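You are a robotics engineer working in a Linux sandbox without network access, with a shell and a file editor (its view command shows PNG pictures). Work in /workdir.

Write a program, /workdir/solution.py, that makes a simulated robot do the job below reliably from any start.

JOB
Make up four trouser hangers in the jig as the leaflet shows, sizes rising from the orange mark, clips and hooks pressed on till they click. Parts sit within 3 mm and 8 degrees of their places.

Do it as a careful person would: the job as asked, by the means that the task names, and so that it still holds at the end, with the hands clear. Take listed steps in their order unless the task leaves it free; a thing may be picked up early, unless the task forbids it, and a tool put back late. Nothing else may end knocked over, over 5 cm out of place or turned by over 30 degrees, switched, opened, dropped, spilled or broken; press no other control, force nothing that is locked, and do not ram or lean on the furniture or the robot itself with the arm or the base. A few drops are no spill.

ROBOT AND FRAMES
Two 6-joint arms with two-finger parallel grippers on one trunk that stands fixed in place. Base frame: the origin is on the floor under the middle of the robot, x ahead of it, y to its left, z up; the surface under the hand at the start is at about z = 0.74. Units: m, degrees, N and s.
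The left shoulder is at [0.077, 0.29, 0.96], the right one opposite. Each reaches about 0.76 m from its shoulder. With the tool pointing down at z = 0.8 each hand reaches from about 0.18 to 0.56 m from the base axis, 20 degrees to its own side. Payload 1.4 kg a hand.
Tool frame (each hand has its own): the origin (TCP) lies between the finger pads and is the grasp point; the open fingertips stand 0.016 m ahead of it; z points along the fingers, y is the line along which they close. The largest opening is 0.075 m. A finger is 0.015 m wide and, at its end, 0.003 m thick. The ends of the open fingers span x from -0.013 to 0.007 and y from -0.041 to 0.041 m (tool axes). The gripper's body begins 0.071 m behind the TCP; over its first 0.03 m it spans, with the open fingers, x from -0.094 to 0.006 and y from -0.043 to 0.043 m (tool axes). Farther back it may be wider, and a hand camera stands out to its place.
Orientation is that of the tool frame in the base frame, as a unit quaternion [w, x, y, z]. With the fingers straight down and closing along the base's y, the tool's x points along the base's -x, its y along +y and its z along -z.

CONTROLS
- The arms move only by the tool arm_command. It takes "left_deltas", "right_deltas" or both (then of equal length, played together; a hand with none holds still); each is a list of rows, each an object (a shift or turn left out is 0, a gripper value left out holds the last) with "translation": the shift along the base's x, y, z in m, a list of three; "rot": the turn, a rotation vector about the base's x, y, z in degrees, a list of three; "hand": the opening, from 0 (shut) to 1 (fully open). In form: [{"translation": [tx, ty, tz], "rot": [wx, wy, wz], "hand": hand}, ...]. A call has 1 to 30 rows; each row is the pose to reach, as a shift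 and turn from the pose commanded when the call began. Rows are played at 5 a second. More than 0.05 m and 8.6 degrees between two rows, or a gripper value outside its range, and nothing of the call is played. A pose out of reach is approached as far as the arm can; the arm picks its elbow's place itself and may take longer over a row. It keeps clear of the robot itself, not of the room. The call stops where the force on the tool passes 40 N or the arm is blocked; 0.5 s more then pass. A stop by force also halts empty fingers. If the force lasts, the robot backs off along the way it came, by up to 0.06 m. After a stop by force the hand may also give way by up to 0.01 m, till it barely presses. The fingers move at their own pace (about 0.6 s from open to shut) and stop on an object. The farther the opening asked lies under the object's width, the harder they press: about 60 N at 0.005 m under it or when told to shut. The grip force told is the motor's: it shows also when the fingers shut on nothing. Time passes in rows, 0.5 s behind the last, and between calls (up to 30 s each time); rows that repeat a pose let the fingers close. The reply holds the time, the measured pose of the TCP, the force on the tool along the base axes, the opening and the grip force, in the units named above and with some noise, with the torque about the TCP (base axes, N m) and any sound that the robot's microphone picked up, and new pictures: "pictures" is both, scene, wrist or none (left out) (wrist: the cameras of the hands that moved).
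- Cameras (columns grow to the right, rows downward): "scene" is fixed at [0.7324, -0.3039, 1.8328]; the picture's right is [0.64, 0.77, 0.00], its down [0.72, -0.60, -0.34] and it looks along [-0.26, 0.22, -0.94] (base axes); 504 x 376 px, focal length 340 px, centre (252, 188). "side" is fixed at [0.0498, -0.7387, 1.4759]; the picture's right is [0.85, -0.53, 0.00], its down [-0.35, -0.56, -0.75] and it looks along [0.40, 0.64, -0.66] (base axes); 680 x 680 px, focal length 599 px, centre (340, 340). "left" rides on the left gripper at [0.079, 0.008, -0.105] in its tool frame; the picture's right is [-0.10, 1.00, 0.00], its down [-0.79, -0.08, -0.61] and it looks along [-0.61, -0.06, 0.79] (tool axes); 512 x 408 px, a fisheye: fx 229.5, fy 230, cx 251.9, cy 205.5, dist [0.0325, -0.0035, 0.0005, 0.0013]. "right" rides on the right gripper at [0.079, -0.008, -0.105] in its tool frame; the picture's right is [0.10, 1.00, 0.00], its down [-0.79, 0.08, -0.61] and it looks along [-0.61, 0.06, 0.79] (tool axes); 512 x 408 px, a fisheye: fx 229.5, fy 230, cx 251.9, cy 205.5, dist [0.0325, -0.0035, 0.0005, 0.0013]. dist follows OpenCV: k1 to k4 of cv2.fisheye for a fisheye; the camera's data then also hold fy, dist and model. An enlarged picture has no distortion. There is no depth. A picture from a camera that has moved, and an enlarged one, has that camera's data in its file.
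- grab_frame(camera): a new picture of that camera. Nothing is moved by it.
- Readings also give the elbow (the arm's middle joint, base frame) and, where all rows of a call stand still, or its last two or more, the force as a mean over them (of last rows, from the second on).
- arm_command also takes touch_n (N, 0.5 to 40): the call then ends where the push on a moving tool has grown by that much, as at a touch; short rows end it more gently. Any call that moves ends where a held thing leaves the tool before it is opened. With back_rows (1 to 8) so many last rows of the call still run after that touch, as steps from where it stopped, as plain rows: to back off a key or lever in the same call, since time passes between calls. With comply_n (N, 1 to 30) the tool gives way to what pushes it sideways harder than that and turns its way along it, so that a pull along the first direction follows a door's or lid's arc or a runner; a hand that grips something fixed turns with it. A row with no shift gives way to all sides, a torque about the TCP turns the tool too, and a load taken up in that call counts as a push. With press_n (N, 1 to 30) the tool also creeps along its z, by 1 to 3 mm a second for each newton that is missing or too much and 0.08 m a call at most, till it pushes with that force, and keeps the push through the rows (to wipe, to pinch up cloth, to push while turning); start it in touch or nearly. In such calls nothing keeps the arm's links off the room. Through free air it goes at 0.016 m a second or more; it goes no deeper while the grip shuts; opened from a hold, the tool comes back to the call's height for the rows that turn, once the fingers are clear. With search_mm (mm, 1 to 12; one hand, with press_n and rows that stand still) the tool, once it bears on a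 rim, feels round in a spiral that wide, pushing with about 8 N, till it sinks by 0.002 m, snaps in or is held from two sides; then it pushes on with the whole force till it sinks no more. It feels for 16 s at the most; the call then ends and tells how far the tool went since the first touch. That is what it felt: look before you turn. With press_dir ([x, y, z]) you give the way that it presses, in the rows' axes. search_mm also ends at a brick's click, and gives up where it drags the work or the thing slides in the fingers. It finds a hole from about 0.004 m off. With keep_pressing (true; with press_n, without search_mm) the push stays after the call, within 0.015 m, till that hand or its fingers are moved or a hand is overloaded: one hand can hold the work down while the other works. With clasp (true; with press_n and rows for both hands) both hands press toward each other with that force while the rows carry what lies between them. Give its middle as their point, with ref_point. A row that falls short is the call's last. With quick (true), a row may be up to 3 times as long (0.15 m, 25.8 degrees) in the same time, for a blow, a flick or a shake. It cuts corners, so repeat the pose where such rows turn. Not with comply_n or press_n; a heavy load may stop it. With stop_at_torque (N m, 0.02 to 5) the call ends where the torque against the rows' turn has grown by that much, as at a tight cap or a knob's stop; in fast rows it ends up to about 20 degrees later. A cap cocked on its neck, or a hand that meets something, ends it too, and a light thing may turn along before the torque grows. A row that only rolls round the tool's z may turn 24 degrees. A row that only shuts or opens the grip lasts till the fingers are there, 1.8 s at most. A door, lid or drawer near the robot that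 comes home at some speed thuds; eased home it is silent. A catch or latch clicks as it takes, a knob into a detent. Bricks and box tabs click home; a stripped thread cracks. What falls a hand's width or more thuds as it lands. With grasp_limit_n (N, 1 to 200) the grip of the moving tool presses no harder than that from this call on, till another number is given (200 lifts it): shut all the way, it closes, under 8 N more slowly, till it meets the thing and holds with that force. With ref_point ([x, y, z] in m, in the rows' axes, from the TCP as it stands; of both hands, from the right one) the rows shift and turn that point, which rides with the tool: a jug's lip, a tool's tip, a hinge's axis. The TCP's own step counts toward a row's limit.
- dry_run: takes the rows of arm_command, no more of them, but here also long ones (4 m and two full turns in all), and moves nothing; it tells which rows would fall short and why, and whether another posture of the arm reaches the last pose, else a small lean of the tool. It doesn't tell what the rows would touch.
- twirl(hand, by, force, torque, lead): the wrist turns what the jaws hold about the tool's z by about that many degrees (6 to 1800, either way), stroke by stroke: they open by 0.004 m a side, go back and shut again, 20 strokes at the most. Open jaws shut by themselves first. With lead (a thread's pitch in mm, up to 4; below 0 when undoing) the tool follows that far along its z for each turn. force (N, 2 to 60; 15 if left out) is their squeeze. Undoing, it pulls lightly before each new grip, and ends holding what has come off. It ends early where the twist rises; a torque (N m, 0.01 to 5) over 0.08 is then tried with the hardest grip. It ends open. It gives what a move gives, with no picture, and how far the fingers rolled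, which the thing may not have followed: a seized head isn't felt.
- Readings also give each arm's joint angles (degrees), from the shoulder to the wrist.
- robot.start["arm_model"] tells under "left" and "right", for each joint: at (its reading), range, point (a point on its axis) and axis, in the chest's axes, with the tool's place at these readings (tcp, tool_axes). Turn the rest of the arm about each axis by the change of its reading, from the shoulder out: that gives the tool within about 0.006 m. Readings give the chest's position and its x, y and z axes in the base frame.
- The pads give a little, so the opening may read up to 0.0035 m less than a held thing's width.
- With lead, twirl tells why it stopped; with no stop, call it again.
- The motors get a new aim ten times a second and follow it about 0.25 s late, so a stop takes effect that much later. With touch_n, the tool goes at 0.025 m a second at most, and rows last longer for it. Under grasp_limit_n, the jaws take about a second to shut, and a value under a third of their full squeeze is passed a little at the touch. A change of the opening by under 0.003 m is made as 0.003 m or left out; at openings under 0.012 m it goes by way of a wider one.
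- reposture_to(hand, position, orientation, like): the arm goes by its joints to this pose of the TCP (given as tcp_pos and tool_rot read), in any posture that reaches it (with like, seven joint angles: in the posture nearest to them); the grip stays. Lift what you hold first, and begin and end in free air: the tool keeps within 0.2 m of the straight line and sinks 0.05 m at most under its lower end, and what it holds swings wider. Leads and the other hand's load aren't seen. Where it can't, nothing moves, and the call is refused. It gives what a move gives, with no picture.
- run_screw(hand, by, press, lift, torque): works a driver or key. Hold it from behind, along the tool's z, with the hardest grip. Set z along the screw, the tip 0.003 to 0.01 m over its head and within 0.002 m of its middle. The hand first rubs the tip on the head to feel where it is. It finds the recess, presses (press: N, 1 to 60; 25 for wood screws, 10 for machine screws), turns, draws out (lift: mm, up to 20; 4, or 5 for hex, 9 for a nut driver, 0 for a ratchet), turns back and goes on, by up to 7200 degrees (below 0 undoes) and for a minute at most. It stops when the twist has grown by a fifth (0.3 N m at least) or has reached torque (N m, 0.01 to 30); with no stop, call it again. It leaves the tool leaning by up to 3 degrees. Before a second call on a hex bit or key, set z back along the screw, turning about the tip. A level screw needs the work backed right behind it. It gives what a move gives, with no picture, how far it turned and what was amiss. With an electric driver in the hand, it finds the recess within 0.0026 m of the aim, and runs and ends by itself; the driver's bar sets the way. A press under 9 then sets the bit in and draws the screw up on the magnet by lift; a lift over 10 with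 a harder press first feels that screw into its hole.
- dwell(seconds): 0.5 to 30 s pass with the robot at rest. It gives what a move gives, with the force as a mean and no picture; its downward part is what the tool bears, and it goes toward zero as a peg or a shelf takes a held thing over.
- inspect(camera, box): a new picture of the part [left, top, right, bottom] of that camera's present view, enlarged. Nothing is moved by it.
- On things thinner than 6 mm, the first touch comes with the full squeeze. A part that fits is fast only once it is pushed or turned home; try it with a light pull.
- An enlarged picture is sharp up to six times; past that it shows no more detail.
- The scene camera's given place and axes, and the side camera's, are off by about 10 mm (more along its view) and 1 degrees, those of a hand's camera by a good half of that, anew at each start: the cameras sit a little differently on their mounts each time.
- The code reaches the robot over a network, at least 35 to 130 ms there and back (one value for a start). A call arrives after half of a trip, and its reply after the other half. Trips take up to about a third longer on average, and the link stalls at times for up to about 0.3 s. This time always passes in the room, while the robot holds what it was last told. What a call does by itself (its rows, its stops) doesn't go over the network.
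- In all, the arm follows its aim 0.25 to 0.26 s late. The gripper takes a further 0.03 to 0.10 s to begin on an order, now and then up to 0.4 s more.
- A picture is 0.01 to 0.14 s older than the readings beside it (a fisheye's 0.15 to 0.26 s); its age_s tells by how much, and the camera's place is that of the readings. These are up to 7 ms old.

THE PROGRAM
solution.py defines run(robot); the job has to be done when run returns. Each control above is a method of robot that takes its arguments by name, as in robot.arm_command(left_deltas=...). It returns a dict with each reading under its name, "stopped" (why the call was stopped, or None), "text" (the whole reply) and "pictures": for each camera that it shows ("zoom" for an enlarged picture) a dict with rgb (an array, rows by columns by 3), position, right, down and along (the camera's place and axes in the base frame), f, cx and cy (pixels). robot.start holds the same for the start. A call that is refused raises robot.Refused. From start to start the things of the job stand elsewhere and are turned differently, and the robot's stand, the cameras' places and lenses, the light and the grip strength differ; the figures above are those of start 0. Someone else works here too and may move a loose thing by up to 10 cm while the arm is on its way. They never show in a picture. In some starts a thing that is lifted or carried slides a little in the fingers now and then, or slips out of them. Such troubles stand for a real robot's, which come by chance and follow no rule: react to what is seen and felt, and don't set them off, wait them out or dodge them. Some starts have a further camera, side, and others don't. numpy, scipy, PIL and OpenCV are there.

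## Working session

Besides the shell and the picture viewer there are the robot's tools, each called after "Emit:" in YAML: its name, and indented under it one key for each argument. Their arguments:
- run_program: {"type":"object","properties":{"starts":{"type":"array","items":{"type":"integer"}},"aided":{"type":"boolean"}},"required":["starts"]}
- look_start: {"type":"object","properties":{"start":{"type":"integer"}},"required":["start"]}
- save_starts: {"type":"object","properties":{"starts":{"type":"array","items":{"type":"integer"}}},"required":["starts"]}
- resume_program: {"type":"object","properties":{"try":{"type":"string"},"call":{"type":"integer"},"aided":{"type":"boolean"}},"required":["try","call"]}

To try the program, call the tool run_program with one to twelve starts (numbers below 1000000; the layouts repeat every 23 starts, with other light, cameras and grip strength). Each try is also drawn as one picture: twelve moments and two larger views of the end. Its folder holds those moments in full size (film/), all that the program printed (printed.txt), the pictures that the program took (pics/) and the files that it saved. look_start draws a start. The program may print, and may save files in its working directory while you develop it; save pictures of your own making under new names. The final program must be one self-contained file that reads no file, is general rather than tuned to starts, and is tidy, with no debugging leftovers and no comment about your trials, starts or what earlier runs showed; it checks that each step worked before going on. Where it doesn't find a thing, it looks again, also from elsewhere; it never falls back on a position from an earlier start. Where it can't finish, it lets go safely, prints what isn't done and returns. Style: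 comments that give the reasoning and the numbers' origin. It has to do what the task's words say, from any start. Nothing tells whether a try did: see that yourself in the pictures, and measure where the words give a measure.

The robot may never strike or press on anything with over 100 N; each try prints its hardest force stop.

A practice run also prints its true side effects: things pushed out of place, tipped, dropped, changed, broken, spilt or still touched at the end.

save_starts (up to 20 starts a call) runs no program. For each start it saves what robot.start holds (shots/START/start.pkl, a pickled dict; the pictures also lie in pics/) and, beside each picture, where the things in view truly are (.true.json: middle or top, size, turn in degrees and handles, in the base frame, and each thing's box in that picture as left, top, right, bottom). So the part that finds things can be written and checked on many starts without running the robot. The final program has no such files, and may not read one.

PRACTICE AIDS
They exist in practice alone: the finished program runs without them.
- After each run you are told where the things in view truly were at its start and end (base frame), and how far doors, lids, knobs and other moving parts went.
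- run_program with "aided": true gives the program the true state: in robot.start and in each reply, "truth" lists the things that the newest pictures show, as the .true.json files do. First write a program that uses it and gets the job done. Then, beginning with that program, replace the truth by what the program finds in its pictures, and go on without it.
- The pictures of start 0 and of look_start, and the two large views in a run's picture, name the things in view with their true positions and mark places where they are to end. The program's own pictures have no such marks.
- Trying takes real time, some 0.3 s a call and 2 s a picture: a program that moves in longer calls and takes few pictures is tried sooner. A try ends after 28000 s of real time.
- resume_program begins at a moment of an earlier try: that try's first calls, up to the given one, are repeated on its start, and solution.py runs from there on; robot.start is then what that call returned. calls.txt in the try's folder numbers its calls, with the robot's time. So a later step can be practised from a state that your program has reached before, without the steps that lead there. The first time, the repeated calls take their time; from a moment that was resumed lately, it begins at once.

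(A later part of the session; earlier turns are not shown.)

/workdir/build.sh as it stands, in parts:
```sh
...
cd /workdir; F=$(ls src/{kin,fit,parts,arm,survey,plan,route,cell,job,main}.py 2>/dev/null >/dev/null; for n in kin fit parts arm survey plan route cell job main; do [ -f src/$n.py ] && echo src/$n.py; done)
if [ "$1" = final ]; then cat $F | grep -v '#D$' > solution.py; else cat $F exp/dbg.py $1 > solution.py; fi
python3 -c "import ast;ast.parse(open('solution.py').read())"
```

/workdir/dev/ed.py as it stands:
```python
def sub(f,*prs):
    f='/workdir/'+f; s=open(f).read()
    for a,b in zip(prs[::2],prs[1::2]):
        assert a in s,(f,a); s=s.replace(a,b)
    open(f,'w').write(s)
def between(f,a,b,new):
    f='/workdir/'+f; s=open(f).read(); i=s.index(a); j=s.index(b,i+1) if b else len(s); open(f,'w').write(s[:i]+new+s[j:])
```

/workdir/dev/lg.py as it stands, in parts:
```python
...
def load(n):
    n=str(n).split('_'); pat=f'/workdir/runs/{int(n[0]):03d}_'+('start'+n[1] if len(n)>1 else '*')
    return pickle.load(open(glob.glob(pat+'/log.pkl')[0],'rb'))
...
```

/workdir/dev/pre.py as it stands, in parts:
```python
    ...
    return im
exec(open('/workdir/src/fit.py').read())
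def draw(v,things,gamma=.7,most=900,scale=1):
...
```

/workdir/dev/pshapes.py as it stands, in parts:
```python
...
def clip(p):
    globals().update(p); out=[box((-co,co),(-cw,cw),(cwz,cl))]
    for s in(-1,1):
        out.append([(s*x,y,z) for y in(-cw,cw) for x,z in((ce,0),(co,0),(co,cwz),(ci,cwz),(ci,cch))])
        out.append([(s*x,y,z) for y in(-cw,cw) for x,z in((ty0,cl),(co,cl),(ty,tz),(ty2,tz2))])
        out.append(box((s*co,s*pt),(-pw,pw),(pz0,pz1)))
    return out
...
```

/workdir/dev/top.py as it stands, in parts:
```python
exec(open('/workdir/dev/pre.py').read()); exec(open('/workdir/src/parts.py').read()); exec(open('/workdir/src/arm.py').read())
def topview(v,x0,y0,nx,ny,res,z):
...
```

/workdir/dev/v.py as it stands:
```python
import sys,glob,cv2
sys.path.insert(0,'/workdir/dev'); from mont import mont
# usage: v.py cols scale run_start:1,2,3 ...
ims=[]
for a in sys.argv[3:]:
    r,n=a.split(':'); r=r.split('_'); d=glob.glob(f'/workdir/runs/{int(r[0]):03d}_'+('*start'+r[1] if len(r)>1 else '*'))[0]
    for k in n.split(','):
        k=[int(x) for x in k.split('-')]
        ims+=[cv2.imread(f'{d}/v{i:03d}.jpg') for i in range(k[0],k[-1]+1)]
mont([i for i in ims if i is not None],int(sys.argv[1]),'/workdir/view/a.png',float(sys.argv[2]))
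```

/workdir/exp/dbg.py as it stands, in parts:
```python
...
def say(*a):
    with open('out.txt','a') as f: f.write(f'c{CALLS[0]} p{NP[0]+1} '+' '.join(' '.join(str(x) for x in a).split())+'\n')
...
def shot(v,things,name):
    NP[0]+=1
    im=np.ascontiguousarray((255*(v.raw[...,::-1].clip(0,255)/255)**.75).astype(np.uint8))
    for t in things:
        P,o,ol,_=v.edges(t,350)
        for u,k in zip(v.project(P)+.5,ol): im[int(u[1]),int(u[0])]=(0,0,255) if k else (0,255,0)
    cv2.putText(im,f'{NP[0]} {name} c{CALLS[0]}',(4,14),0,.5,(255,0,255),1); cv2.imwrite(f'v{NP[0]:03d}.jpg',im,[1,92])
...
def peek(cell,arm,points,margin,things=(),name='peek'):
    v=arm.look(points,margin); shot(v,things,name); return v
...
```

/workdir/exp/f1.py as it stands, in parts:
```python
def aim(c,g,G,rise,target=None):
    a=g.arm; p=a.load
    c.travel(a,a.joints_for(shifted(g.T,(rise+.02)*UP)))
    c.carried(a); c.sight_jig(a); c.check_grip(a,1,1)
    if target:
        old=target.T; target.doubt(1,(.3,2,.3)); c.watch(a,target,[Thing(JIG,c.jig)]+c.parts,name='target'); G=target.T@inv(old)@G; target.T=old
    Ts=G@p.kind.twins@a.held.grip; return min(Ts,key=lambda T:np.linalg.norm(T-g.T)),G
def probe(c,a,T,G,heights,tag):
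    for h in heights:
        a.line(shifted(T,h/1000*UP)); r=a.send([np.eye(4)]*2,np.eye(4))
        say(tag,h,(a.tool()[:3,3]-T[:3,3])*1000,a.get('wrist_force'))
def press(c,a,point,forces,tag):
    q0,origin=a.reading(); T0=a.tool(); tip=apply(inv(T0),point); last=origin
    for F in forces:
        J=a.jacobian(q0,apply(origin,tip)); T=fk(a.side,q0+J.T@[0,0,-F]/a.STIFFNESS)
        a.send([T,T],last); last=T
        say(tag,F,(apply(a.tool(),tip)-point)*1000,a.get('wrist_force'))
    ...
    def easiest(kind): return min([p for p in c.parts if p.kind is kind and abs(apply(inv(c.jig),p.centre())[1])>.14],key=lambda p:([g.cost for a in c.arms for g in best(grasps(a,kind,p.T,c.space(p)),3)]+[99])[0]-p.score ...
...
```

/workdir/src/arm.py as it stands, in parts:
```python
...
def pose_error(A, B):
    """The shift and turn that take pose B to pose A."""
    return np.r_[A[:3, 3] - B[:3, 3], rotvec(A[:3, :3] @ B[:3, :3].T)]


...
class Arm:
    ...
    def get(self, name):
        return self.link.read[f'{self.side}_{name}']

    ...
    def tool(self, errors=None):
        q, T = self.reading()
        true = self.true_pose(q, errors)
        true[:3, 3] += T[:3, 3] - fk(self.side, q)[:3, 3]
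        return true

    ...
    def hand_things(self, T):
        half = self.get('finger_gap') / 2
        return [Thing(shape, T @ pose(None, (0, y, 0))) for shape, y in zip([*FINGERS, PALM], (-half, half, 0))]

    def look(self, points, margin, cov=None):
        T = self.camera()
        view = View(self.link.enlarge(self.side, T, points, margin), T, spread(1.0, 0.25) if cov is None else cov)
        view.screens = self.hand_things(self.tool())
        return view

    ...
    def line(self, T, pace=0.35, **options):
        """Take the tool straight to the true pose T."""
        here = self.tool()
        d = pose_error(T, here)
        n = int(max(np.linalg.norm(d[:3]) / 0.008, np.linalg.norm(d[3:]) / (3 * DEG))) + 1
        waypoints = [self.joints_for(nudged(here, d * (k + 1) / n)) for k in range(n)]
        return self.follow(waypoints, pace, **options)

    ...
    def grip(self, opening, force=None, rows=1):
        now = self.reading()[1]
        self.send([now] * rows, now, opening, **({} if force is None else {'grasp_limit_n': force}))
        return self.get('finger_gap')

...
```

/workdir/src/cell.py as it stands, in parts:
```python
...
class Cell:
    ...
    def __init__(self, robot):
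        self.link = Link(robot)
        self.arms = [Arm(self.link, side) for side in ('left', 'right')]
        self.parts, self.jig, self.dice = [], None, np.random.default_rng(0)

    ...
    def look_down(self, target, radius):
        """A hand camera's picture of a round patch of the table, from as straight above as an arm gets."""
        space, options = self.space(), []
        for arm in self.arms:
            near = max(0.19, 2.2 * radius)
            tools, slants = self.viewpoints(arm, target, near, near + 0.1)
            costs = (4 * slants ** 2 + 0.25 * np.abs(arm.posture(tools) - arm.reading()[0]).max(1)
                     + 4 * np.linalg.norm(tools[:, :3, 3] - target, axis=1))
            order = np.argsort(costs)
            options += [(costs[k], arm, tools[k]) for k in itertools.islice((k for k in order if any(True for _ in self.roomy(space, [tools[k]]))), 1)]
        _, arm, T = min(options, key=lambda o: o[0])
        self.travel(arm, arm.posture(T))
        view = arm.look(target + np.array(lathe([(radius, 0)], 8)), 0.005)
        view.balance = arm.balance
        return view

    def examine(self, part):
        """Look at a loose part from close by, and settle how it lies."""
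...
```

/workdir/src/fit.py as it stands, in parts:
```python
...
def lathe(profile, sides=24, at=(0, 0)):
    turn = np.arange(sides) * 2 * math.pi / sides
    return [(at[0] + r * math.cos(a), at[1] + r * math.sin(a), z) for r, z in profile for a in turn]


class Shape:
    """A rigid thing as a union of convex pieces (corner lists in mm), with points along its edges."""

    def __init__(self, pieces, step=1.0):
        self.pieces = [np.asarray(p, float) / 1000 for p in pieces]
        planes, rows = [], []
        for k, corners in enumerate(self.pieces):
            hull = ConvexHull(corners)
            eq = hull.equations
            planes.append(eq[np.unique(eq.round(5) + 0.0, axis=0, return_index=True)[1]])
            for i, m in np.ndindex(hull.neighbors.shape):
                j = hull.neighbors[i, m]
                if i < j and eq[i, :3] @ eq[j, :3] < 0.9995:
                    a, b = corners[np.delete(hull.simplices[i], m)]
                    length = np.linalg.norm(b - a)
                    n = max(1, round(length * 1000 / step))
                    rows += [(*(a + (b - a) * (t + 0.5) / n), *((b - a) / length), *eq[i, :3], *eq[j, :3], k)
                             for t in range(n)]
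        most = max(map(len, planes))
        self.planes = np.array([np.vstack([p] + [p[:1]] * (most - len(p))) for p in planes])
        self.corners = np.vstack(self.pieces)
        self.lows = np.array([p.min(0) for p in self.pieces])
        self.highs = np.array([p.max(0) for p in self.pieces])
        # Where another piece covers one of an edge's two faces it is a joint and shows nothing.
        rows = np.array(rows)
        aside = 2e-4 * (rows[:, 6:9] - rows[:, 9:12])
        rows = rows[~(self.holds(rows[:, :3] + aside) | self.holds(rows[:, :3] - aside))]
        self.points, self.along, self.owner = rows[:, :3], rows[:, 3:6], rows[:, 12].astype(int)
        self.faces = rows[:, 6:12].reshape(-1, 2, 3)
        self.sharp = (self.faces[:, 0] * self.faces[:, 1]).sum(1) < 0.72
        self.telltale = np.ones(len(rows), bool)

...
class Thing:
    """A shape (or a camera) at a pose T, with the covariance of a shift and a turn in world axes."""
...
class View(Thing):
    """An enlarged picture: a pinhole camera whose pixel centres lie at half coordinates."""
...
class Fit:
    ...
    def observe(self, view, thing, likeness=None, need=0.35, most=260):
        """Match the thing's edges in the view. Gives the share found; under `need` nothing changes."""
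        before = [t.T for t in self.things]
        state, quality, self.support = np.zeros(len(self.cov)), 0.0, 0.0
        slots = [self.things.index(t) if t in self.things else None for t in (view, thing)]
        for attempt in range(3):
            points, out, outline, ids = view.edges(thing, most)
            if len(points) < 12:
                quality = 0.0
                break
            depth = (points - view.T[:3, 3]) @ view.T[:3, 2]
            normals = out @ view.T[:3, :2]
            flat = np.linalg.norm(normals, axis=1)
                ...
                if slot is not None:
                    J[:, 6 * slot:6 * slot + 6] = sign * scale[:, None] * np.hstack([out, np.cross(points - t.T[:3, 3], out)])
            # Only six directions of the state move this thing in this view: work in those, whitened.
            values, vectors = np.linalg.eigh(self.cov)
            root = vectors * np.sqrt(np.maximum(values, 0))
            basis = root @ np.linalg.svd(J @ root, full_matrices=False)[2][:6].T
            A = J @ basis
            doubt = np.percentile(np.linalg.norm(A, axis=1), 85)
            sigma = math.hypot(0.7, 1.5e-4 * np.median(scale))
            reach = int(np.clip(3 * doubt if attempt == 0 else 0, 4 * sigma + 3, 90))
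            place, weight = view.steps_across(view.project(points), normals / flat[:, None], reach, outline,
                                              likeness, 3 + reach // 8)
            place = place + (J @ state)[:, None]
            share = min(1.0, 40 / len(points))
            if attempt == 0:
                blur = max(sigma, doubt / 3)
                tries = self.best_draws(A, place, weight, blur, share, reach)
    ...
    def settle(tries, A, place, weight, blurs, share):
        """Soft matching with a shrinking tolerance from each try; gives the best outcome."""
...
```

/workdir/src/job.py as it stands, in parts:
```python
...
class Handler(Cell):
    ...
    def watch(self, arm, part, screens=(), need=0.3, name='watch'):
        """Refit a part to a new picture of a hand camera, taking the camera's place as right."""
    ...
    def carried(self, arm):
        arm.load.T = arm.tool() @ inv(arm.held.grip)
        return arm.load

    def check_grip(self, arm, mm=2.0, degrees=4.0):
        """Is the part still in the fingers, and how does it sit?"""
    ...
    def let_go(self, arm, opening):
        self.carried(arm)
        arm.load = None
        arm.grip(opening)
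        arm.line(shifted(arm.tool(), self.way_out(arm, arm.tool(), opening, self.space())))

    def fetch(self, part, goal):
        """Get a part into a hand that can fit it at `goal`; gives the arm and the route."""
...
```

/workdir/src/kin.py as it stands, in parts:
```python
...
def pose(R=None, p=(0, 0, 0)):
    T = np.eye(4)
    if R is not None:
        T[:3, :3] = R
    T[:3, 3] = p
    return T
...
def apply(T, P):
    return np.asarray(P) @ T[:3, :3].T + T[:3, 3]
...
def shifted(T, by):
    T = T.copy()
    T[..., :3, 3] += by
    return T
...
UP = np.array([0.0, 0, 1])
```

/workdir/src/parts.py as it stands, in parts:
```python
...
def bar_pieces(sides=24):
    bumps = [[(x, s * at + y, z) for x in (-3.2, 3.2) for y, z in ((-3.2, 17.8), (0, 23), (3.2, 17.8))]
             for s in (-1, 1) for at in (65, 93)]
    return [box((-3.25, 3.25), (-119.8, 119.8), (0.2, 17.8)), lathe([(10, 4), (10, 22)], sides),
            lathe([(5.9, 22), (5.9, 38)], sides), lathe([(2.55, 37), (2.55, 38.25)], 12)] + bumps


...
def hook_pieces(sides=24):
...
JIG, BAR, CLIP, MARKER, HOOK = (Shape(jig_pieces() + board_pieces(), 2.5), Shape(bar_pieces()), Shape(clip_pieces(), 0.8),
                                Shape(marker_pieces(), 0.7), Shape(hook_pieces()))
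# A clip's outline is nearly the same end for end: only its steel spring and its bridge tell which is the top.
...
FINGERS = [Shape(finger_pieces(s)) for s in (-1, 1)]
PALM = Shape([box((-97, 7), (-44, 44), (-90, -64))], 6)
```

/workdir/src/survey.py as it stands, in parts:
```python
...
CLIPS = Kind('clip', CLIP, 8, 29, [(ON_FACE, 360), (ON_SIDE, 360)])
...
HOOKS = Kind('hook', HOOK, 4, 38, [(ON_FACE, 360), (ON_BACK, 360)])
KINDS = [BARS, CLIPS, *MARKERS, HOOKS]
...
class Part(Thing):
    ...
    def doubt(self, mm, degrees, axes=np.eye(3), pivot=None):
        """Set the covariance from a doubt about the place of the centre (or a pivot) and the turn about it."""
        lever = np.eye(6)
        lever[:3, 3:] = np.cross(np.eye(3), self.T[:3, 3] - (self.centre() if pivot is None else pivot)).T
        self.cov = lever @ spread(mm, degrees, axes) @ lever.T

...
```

View /workdir/view/a.png

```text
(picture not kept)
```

View /workdir/start0/pics/000_side.png

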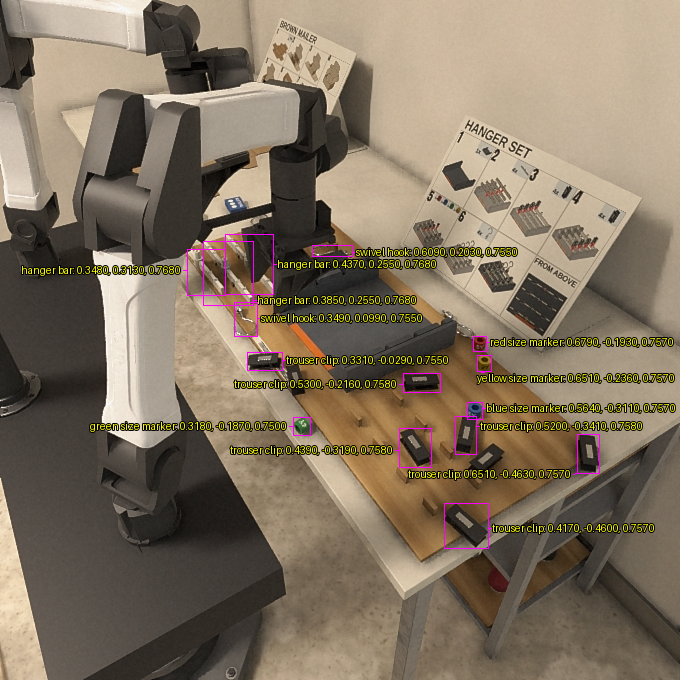

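```bash
cd /workdir; grep -v dry runs/017_start11/out.txt | grep -v '^c[0-9]* p[0-9]* !' | cut -c1-170 | sed -n 22,75p; python3 dev/v.py 2 1.3 17_11:26,34 17_12:26,17
```

```text
c57 p14 [-0.1 -0. 1.1 0.4 -0.3 -0.7 -0. 0.6 0.3 0.1 0.6 -0.1 0.5 0.6 0.9 -0.8 0. 0. 0.1 0.8 -1.7] [100.8 100. 110.2]
c57 p14 [-1. 0.3 -0. -1.4 0.7 -0.4 -0.4 -0.4 0.6 2.6 -0.5 0. 0. 0.1 -0.3 0.5 1. -0.4 -0.9 -0.8 0.3] [ 91.5 100. 115.1]
c59 p14 examine bar [np.float64(1.26), np.float64(1.27)] [1.7 2.5 0.9]
c59 p15 route fit 0.3 left hold[ 0. 0. 32.] w12 yaw-30 lean29 tilt0
c61 p15 pre left 0.69 [-2.1 1.1 -0.6] [-0.3 -1.4 -0.1]
c64 p16 closed 0.0102 0.012 44.8 [ 0.9 0.3 0.2 -0.4 -0. 0.2] [1.1, -0.3, 0.0]
c66 p16 held left 0.71 [-0.3 0.7 1. ] [ 0.5 -2.6 -0.6]
c66 p17 step fit 0.1 left hold[ 0. 0. 32.] w12 yaw-29 lean27 tilt-1
c68 p17 jig left 0.7 [ 0.6 -1.2 1.5 -0.3 -0.1 -0.2] 3
c69 p18 held left 0.38 [ 0.4 -0.4 -0.2] [ 0. -1. -0.1]
c90 p19 examine clip [np.float64(1.07), np.float64(1.07), np.float64(0.66), np.float64(0.66)] [ 1. -0.7 1.3]
c90 p20 route pass 2.7 right hold[ 0. 0. 10.] w22 yaw15 lean14 tilt-1
c92 p20 pre right 0.88 [ 1.3 -1.6 -1.4] [ 1.3 -0.4 -0.3]
c95 p21 closed 0.0214 0.022 45.7 [-1.2 2.3 0.7 0.8 0.5 -0.3] [-2.0, 0.8, 1.4]
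c97 p21 held right 0.81 [ 0.3 0.7 -2.2] [ 0.5 -0.7 1.4]
c97 p22 step pass 2.5 left hold[ 0. 0. 45.] w22
c102 p22 offer left 0.79 [ 2.7 -3.6 -4.2] [-1.1 0. -0.6]
c104 p23 closed 0.0214 0.022 45.0 [ 0.3 -0.1 -0.5 -0.3 0.1 0. ] [0.9, 1.0, -0.2]
c107 p23 held left 0.74 [-0.2 0.8 0.5] [0.2 0.1 0. ]
c107 p24 step fit 0.0 left hold[ 0. 0. 45.] w22 yaw0 lean24 tilt0
c110 p24 jig left 0.65 [ 0.6 0.4 0.1 -0.2 -0.1 0.1] 1
c111 p25 held left 0.78 [ 0.2 0. -0.2] [-0. 0.1 -0.1]
c112 p26 target left 0.77 [-0.6 -0.2 -0.1] [-0. -2.3 -0. ]
c116 p27 clip 36 [ 0.8 -0.1 37.5] [-1.1, 0.3, 0.0]
c118 p27 clip 28 [-0.1 -0.5 29.7] [0.2, -0.9, 0.3]
c120 p27 clip 20 [ 0.5 -0.7 18.9] [0.1, 0.0, -0.2]
c122 p27 clip 15 [-0.4 0.5 13. ] [-0.1, -0.7, -0.1]
c124 p27 clip 11 [ 0.5 0.4 11.9] [1.0, -0.1, -0.8]
c125 p27 held left 0.72 [ 0.3 -0. -0.2] [ 0. 0.2 -0.1]
c128 p28 watch left 0.47 [ 0.4 1.3 -9.2] [ 9.7 1.9 -1.5]
c128 p29 clip at [ 0. 6.7 2.9 10. 2.3 -1.5]
c131 p29 examine red marker [np.float64(1.21), np.float64(1.24)] [ 0.3 -0.2 0.3]
c131 p30 route fit 0.2 right hold[0. 0. 9.] w22 yaw105 lean25 tilt-1
c133 p30 pre right 0.69 [ 1. -1.1 -1. ] [3.2 2.7 0.4]
c137 p31 closed 0.0211 0.022 46.6 [-2.6 0.1 0.6 -0.1 0.5 -0.1] [1.1, -0.8, 2.3]
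c139 p31 held right 0.45 [-0.8 2.4 -0.7] [3.7 2.6 0.3]
c139 p32 step fit 0.1 right hold[0. 0. 9.] w22 yaw44 lean24 tilt-1
c141 p32 jig right 0.52 [-0.8 -2.1 0.1 -0.2 0. -0.1] 4
c142 p33 held right 0.48 [ 0.2 0.1 -0.2] [-0.1 0. 0. ]
c143 p34 target right 0.73 [-0.2 -0.5 0.1] [-0.1 -1.4 0.2]
c152 p36 mark 16 [-1.3 -0.1 14.9] [1.6, 1.1, 0.8]
c154 p36 mark 14 [ 1.1 0.3 15. ] [-0.7, -1.3, -0.1]
c156 p36 mark 12 [ 0.2 -0. 12.1] [-0.1, -0.3, -1.0]
c158 p36 mark 8 [-0.4 -0.3 7.9] [-1.7, -0.4, 0.5]
c160 p36 mark 3 [0.4 0.3 2.5] [-0.5, -0.1, 0.3]
c164 p37 watch right 0.78 [ 1.5 -0.8 -1.1] [0.4 1.5 0.2]
c164 p38 marker at [ 1.3 -0.7 -1.1 0.4 1.5 0.2]
c171 p38 examine hook [np.float64(0.78), np.float64(0.79)] [ 0.3 -2.4 -2.8]
c171 p39 route lay 12.1 left hold[ 0. 0. 20.] w15 yaw90 lean-5 tilt0
c173 p39 pre left 0.28 [0. 0. 0.] [0. 0. 0.]
c173 p40 Traceback (most recent call last): File "solution.py", line 1623, in run try: main(robot) ~~~~^^^^^^^ File "solution.py", line 1668, in main g,route=c.fetch(p,G)
c173 p40 END real 392 s cpu 24 s
```

View /workdir/view/a.png

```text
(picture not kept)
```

```bash
cd /workdir && python3 - <<'E'
exec(open('dev/ed.py').read())
sub('src/parts.py',"for at in (65, 93)","for at in (61, 89)")
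E
cat dev/lib.py dev/p1.py dev/p3.py; python3 dev/v.py 2 1.0 17_11:38,39
```

```text
import sys,time,pickle,glob
sys.path.insert(0,'/workdir/dev')
from lg import *
from truth import things
import os
for _f in 'kin fit parts arm survey plan route'.split():
    if os.path.exists(f'/workdir/src/{_f}.py'): exec(compile(open(f'/workdir/src/{_f}.py').read(),_f+'.py','exec'))
np.set_printoptions(precision=2,suppress=True,linewidth=170)
U=np.array([1000,1000,1000,57.3,57.3,57.3])
def draw(v,things,gamma=.7,most=900,scale=1):
    im=np.ascontiguousarray((255*(v.raw[...,::-1].clip(0,255)/255)**gamma).astype(np.uint8))
    if scale!=1: im=cv2.resize(im,None,fx=scale,fy=scale,interpolation=cv2.INTER_CUBIC)
    for t in things:
        P,o,ol,_=v.edges(t,most)
        for u,k in zip((v.project(P)+.5)*scale,ol): im[int(u[1]),int(u[0])]=(0,0,255) if k else (0,255,0)
    return im
exec(open('/workdir/dev/lib.py').read())
class R_: start=pickle.load(open('/workdir/shots/0/start.pkl','rb'))
link=Link(R_); link.lenses=R_.start['pictures']; A=[Arm(link,s) for s in('left','right')]
def layout(s):
    J,F=pickle.load(open(f'/workdir/dev/found{s}.pkl','rb')); K={k.name:k for k in KINDS}
    xy=np.round((J[:2,3]-[.38,-.085])/.05)*.05+[.38,-.085]; xy[1]=max(xy[1],-.085); xy[0]=.43 if s==11 else xy[0]; xy[1]=.015 if s==13 else xy[1]; N=pose(None,(*xy,.749)); P=[Part(K[n],N@inv(J)@T) for n,T in F]
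    for p in P:
        if p.kind is BARS and s in(1,19) and abs(p.T[1,3]-xy[1])<.14: p.T=pose(ON_FACE,(.701,.34,.749)) if s==1 else pose(rz(math.pi)@ON_FACE,(.218,.385,.749))
    return N,P
def desc(g):
    if not g: return '--'
    T=g[0].T; return '%.1f/%d(y%d l%d)'%(g[0].cost,len(g),math.atan2(-T[0,1],T[1,1])/DEG,-math.asin(T[2,0])/DEG)
if __name__=='__main__':
  for jx,jy in((.38,-.085),(.53,.115),(.53,-.035),(.48,.015)):
    J=pose(None,(jx,jy,.749)); placed=[]; print(jx,jy)
    for kind,y,z,up in((BARS,0,.041,0),(CLIPS,.079,.018,.01),(CLIPS,-.079,.018,.01),(MARKERS[0],0,.063,.002),(HOOKS,0,.067,0)):
        o=kind.name[:4]; t0=time.time()
        for x in(.09,.03,-.03,-.09):
            T=J@pose(None,(x,y,z)); sp=Space(J,placed)
            if abs(x)>.05 or kind is HOOKS: o+=' | '+' '.join(desc(best(grasps(a,kind,shifted(T,up*UP),sp,True),12)) for a in A)
            placed.append(Part(kind,T))
        print(' ',o,round(time.time()-t0,1))
__name__='x'; exec(open('/workdir/dev/p1.py').read())
dice=np.random.default_rng(0)
for s in eval(sys.argv[1]):
    J,P=layout(s); o=''; t0=time.time(); done=[]
    for kinds,y,z,up in(([BARS]*4,0,.041,0),([CLIPS]*4,.079,.018,.01),([CLIPS]*4,-.079,.018,.01),(MARKERS[::-1],0,.063,.002),([HOOKS]*4,0,.067,0)):
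        o+=' |'
        for kind,x in zip(kinds,(.09,.03,-.03,-.09)):
            G=J@pose(None,(x,y,z)); C=[p for p in P if p.kind is kind and p not in done]
            if not C: o+=' none'; continue
            p=C[0]; sp=Space(J,P,p); r=Route(A,kind,shifted(G,up*UP),sp); o+=' '
            for k in range(3):
                st=r.first_grasp(p.T,sp,dice)
                if not st.what: o+='FAIL'; break
                o+=st.grasp.arm.side[0].upper()+{'fit':'','pass':'p','passpass':'pp','lay':'~'}[st.what]+'%.0f'%st.cost
                if st.what!='lay': break
                p.T=r.by_table(st.grasp,dice).place
                if kind in MARKERS and p.T[2,2]>.7: p.T=levelled(p.T,.749)
            p.T=G; done.append(p)
    print(s,o,'t',round(time.time()-t0),flush=True)
```

View /workdir/view/a.png

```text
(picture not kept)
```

```bash
cd /workdir && ls runs/017_start11/pics | tail -4; tail -3 runs/017_start11/calls.txt | cut -c1-200; cat runs/017_start11/pics/$(ls runs/017_start11/pics | grep json | tail -1) | head -c 600; echo; df -h /workdir | tail -1; du -sh runs runs/017_start11; cat dev/bundle.py dev/mont.py; grep -n -i -A8 "def hook" dev/pshapes.py
```

```text
198_zoom.json
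198_zoom.png
200_zoom.json
200_zoom.png
171 232.0 s inspect
172 236.2 s arm_command
173 236.3 s inspect
{"position": [0.4925, 0.3119, 0.903], "right": [-0.9953, 0.0969, -0.0059], "down": [0.077, 0.8252, 0.5596], "along": [0.0592, 0.5565, -0.8287], "f": 570.0, "cx": 295.1, "cy": 590.4, "age_s": 0.228}
/dev/vda        252G  3.0G   79G   4% /
1.1G	runs
exec(open('/workdir/dev/pre.py').read()); exec(open('/workdir/dev/pshapes.py').read())
def bary(S):
    off=np.cumsum([0]+[len(p) for p in S.pieces]); A=[];B=[];W=[]
    for p,d,k in zip(S.points,S.along,S.owner):
        C=S.pieces[k]-p; t=C@d; on=np.linalg.norm(C-t[:,None]*d,axis=1)<1e-7
        a=np.where(on&(t<0),-t,9).argmin(); b=np.where(on&(t>0),t,9).argmin()
        A.append(off[k]+a);B.append(off[k]+b);W.append(-t[a]/(t[b]-t[a]))
    return np.array(A),np.array(B),np.array(W)[:,None]
def bundle(make,P,keys,views,step,blurs=(3,3,2,2,1.5,1,1,1),prior=2,cov=None,like=None):
    Pin=dict(P)
    for blur in blurs:
        S=Shape(make(P),step); th=Thing(S,np.eye(4)); a,b,w=bary(S); C0=S.corners
        D=[]
        for k in keys:
            d=(np.vstack(make({**P,k:P[k]+.01}))/1000-C0)/.01; D.append((1-w)*d[a]+w*d[b])
        D=np.array(D); pr=np.array([prior*(8 if k in('a0','a1') else 1) for k in keys]); H=np.diag(1/pr**2); g=np.array([Pin[k]-P[k] for k in keys])/pr**2; back=[]; Q=[]
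        for v in views:
            pts,out,ol,ids=v.edges(th,900)
            if len(pts)<30: continue
            depth=(pts-v.T[:3,3])@v.T[:3,2]; n=out@v.T[:3,:2]; fl=np.linalg.norm(n,axis=1); sc=v.f/depth/fl
            pl,wt=v.steps_across(v.project(pts),n/fl[:,None],int(3*blur+3),ol,like,3)
            near=wt*np.exp(-.5*(pl/blur)**2); tot=near.sum(1)+1e-9; r=(near*pl).sum(1)/tot; tr=tot/(tot+.15)/blur**2; Q.append(near.max(1)[ol].mean())
            Jc=-sc[:,None]*np.hstack([out,np.cross(pts-v.T[:3,3],out)]); Jp=sc[:,None]*np.einsum('knj,nj->nk',D[:,ids],out)
            Hc=np.linalg.inv(Jc.T@(Jc*tr[:,None])+np.linalg.inv(spread(10,3))); Hx=Jp.T@(Jc*tr[:,None]); gc=Jc.T@(tr*r)
            H+=Jp.T@(Jp*tr[:,None])-Hx@Hc@Hx.T; g+=Jp.T@(tr*r)-Hx@Hc@gc; back.append((v,Hc,Hx,gc))
        d=np.linalg.solve(H,g)
        for k,x in zip(keys,d): P[k]+=x
        for v,Hc,Hx,gc in back: v.T=nudged(v.T,Hc@(gc-Hx.T@d))
    print(make.__name__,'q',np.mean(Q).round(2),' '.join(f'{k}={P[k]:.2f}' for k in keys))
    return Thing(Shape(make(P),step),np.eye(4))
def mkviews(L,tags,W,th,cov,need=.3):
    out=[]
    for l in L:
        if l['tag'] in tags:
            p=l['pictures']['zoom']; v=View(p,inv(W)@campose(p),cov.copy()); v.l=l; v.W=W
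            if Fit(v).observe(v,th,need=need)>=need: out.append(v)
    return out
import cv2, numpy as np, sys
def mont(ims, cols, path, scale=1):
    ims=[cv2.resize(i,None,fx=scale,fy=scale,interpolation=cv2.INTER_CUBIC if scale>1 else cv2.INTER_AREA) if scale!=1 else i for i in ims]
    h=max(i.shape[0] for i in ims); w=max(i.shape[1] for i in ims)
    rows=(len(ims)+cols-1)//cols
    M=np.zeros((rows*h,cols*w,3),np.uint8)
    for k,i in enumerate(ims):
        if i.ndim==2: i=np.dstack([i]*3)
        M[k//cols*h:k//cols*h+i.shape[0],k%cols*w:k%cols*w+i.shape[1]]=i
    cv2.imwrite(path,M)
if __name__=='__main__':
    out,cols,scale=sys.argv[1],int(sys.argv[2]),float(sys.argv[3])
    mont([cv2.imread(f) for f in sys.argv[4:]],cols,out,scale)
34:def hook(p):
35-    globals().update(p)
36-    path=np.array([(0,k2),(0,st)]+[(-lr*math.cos(a),lz+lr*math.sin(a)) for a in np.linspace(a0,a1,15)*DEG])
37-    d=np.diff(path,axis=0); d/=np.linalg.norm(d,axis=1)[:,None]; d=np.vstack([d[:1],d])+np.vstack([d,d[-1:]]); d*=2/(d*d).sum(1)[:,None]
38-    rings=[[(wr*math.cos(a),y+wr*math.sin(a)*v,z-wr*math.sin(a)*u) for a in np.arange(12)*30*DEG] for (y,z),(u,v) in zip(path,d)]
39-    return [lathe([(pr-.8,0),(pr,1.2),(pr,pl)],12),lathe([(kr,pl),(kr,k1),(kr2,k2)])]+[a+b for a,b in zip(rings,rings[1:])]
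```

```bash
cd /workdir && python3 - <<'E'
exec(open('dev/ed.py').read())
sub('exp/dbg.py',"    NP[0]+=1\n","""    NP[0]+=1
    names={id(v):k for k,v in dict(JIG=JIG,BAR=BAR,CLIP=CLIP,MARKER=MARKER,HOOK=HOOK,F0=FINGERS[0],F1=FINGERS[1],PALM=PALM).items()}
    pack=lambda t:(names.get(id(t.shape)),getattr(getattr(t,'kind',None),'name',None),t.T.copy(),t.cov.copy(),getattr(t,'prior',None))
    pickle.dump(dict(name=name,call=CALLS[0],jpg=cv2.imencode('.jpg',v.raw.clip(0,255).astype(np.uint8),[1,98,cv2.IMWRITE_JPEG_SAMPLING_FACTOR,cv2.IMWRITE_JPEG_SAMPLING_FACTOR_444])[1],T=v.T,f=v.f,centre=v.centre,things=[pack(t) for t in things],screens=[pack(t) for t in v.screens if t not in things],balance=getattr(v,'balance',None)),open(f'v{NP[0]:03d}.pkl','wb'))
""")
sub('src/arm.py',"        view.screens = self.hand_things(self.tool())\n","        view.screens, view.balance = self.hand_things(self.tool()), self.balance\n")
sub('src/cell.py',"""        view = arm.look(target + np.array(lathe([(radius, 0)], 8)), 0.005)
        view.balance = arm.balance
        return view
""","        return arm.look(target + np.array(lathe([(radius, 0)], 8)), 0.005)\n")
sub('src/fit.py',"def __init__(self, pieces, step=1.0):\n        self.pieces =","def __init__(self, pieces, step=1.0, fuzz=0.15):\n        self.fuzz = fuzz / 1000\n        self.pieces =",
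"1.5e-4 * np.median(scale)","thing.shape.fuzz * np.median(scale)",
"        before = [t.T for t in self.things]\n","        before = [t.T for t in self.things]\n        thing.prior = thing.T, thing.cov, view.T, view.cov  #D\n")
sub('src/parts.py',"Shape(hook_pieces()))","Shape(hook_pieces(), fuzz=0.45))")
E
cat >> dev/lib.py <<'E'
SH=dict(JIG=JIG,BAR=BAR,CLIP=CLIP,MARKER=MARKER,HOOK=HOOK,F0=FINGERS[0],F1=FINGERS[1],PALM=PALM)
def rundir(r):
    a,b=r.split('_'); return glob.glob(f'/workdir/runs/{int(a):03d}_*start{b}')[0]
def unpack(t):
    K={k.name:k for k in KINDS}; o=Part(K[t[1]],t[2],t[3]) if t[1] else Thing(SH.get(t[0]),t[2],t[3]); o.prior0=t[4]; return o
def replay(r,n):
    d=pickle.load(open(f'{rundir(r)}/v{n:03d}.pkl','rb'))
    v=View(dict(rgb=cv2.imdecode(d['jpg'],1),f=d['f'],cx=d['centre'][0]+.5,cy=d['centre'][1]+.5),d['T'])
    v.screens=[unpack(t) for t in d['screens'] if t[0]]; v.things=[unpack(t) for t in d['things']]; v.balance=d['balance']; v.name=d['name']; v.id=f'{r}:{n}'; return v
def replays(runs,names=None,kind=None):
    for r in runs:
        for f in sorted(glob.glob(rundir(r)+'/v*.pkl')):
            d=pickle.load(open(f,'rb'))
            if (not names or d['name'] in names) and (not kind or (d['things'] and kind in (d['things'][0][1] or ''))): yield replay(r,int(f[-7:-4]))
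from mont import mont
E
python3 - <<'E'
s=open('/workdir/exp/f1.py').read()
s=s[:s.index("    # clip")]+'''    for p in c.parts:
        if p.kind is HOOKS:
            try: c.examine(p)
            except Trouble as e: say(e)
    # clip
    try:
        p=easiest(CLIPS); G=c.jig@pose(None,(x,.075,.018))
        g,route=c.fetch(p,shifted(G,.01*UP)); a=g.arm; T,G2=aim(c,g,G,.034,bar)
        a.line(shifted(T,.045*UP)); a.settle(shifted(T,.045*UP),.001)
        probe(c,a,T,G,(28,15,10),'clip'); c.check_grip(a,1,1)
        c.let_go(a,g.opening); p.T=G2; p.doubt((1,2,3),3); c.watch(a,p,c.parts); say('clip at',pose_error(p.T,G2)*U)
        a.grip(0,20); T=pose(T[:3,:3],apply(p.T,(0,0,.045)))@pose(None,(-.001,0,-.016))
        a.line(shifted(T,.022*UP)); a.settle(shifted(T,.022*UP),.001); probe(c,a,T,G,(12,8,5,2),'poke')
        peek(c,a,apply(G,[[0,0,.04]]),.025,[p,bar])
        press(c,a,apply(a.tool(),(.001,0,.016)),(4,8,12,16,20,24,28,32,16,0),'clippress'); peek(c,a,apply(G,[[0,0,.04]]),.025,[p,bar])
        a.line(shifted(T,.025*UP)); p.doubt((1,2,3),3); c.watch(a,p,c.parts); say('clip at',pose_error(p.T,G2)*U)
    except Trouble as e: say(e); return
    # hook
    p=easiest(HOOKS); G=c.jig@pose(None,(x,0,.067))
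    g,route=c.fetch(p,G); a=g.arm; T,G2=aim(c,g,G,.014,bar)
    a.line(shifted(T,.015*UP)); a.settle(shifted(T,.015*UP),.0005,7)
    peek(c,a,apply(G,[[0,0,.02]]),.025,[c.carried(a),bar])
    probe(c,a,T,G,(11,8,5,2,0),'hook'); peek(c,a,apply(G,[[0,0,.02]]),.025,[c.carried(a),bar])
    press(c,a,c.carried(a).T[:3,3],(4,8,12,16,20,24,28,32,16,0),'hookpress'); peek(c,a,apply(G,[[0,0,.02]]),.025,[c.carried(a),bar])
    c.let_go(a,g.opening); p.T=G2; p.doubt((1,1,3),3); c.watch(a,p,c.parts); say('hook at',pose_error(p.T,G2)*U)
'''
s=s.replace("target.doubt(1,(.3,2,.3))","target.doubt((.7,1,.3),.2)")
open('/workdir/exp/f3.py','w').write(s)
E
./build.sh exp/f3.py; python3 dev/p1.py
```

```text
0.38 -0.085Traceback (most recent call last):
  File "arm.py", line 144, in permitted
  File "arm.py", line 139, in send
  File "arm.py", line 24, in call
AttributeError: type object 'R_' has no attribute 'dry_run'

During handling of the above exception, another exception occurred:

Traceback (most recent call last):
  File "/workdir/dev/p1.py", line 20, in <module>
    if abs(x)>.05 or kind is HOOKS: o+=' | '+' '.join(desc(best(grasps(a,kind,shifted(T,up*UP),sp,True),12)) for a in A)
                                             ~~~~~~~~^^^^^^^^^^^^^^^^^^^^^^^^^^^^^^^^^^^^^^^^^^^^^^^^^^^^^^^^^^^^^^^^^^^
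  File "/workdir/dev/p1.py", line 20, in <genexpr>
    if abs(x)>.05 or kind is HOOKS: o+=' | '+' '.join(desc(best(grasps(a,kind,shifted(T,up*UP),sp,True),12)) for a in A)
                                                           ~~~~^^^^^^^^^^^^^^^^^^^^^^^^^^^^^^^^^^^^^^^^^^^^
  File "plan.py", line 212, in best
  File "plan.py", line 198, in grasps
  File "plan.py", line 161, in checked
  File "arm.py", line 145, in permitted
AttributeError: type object 'R_' has no attribute 'Refused'
```

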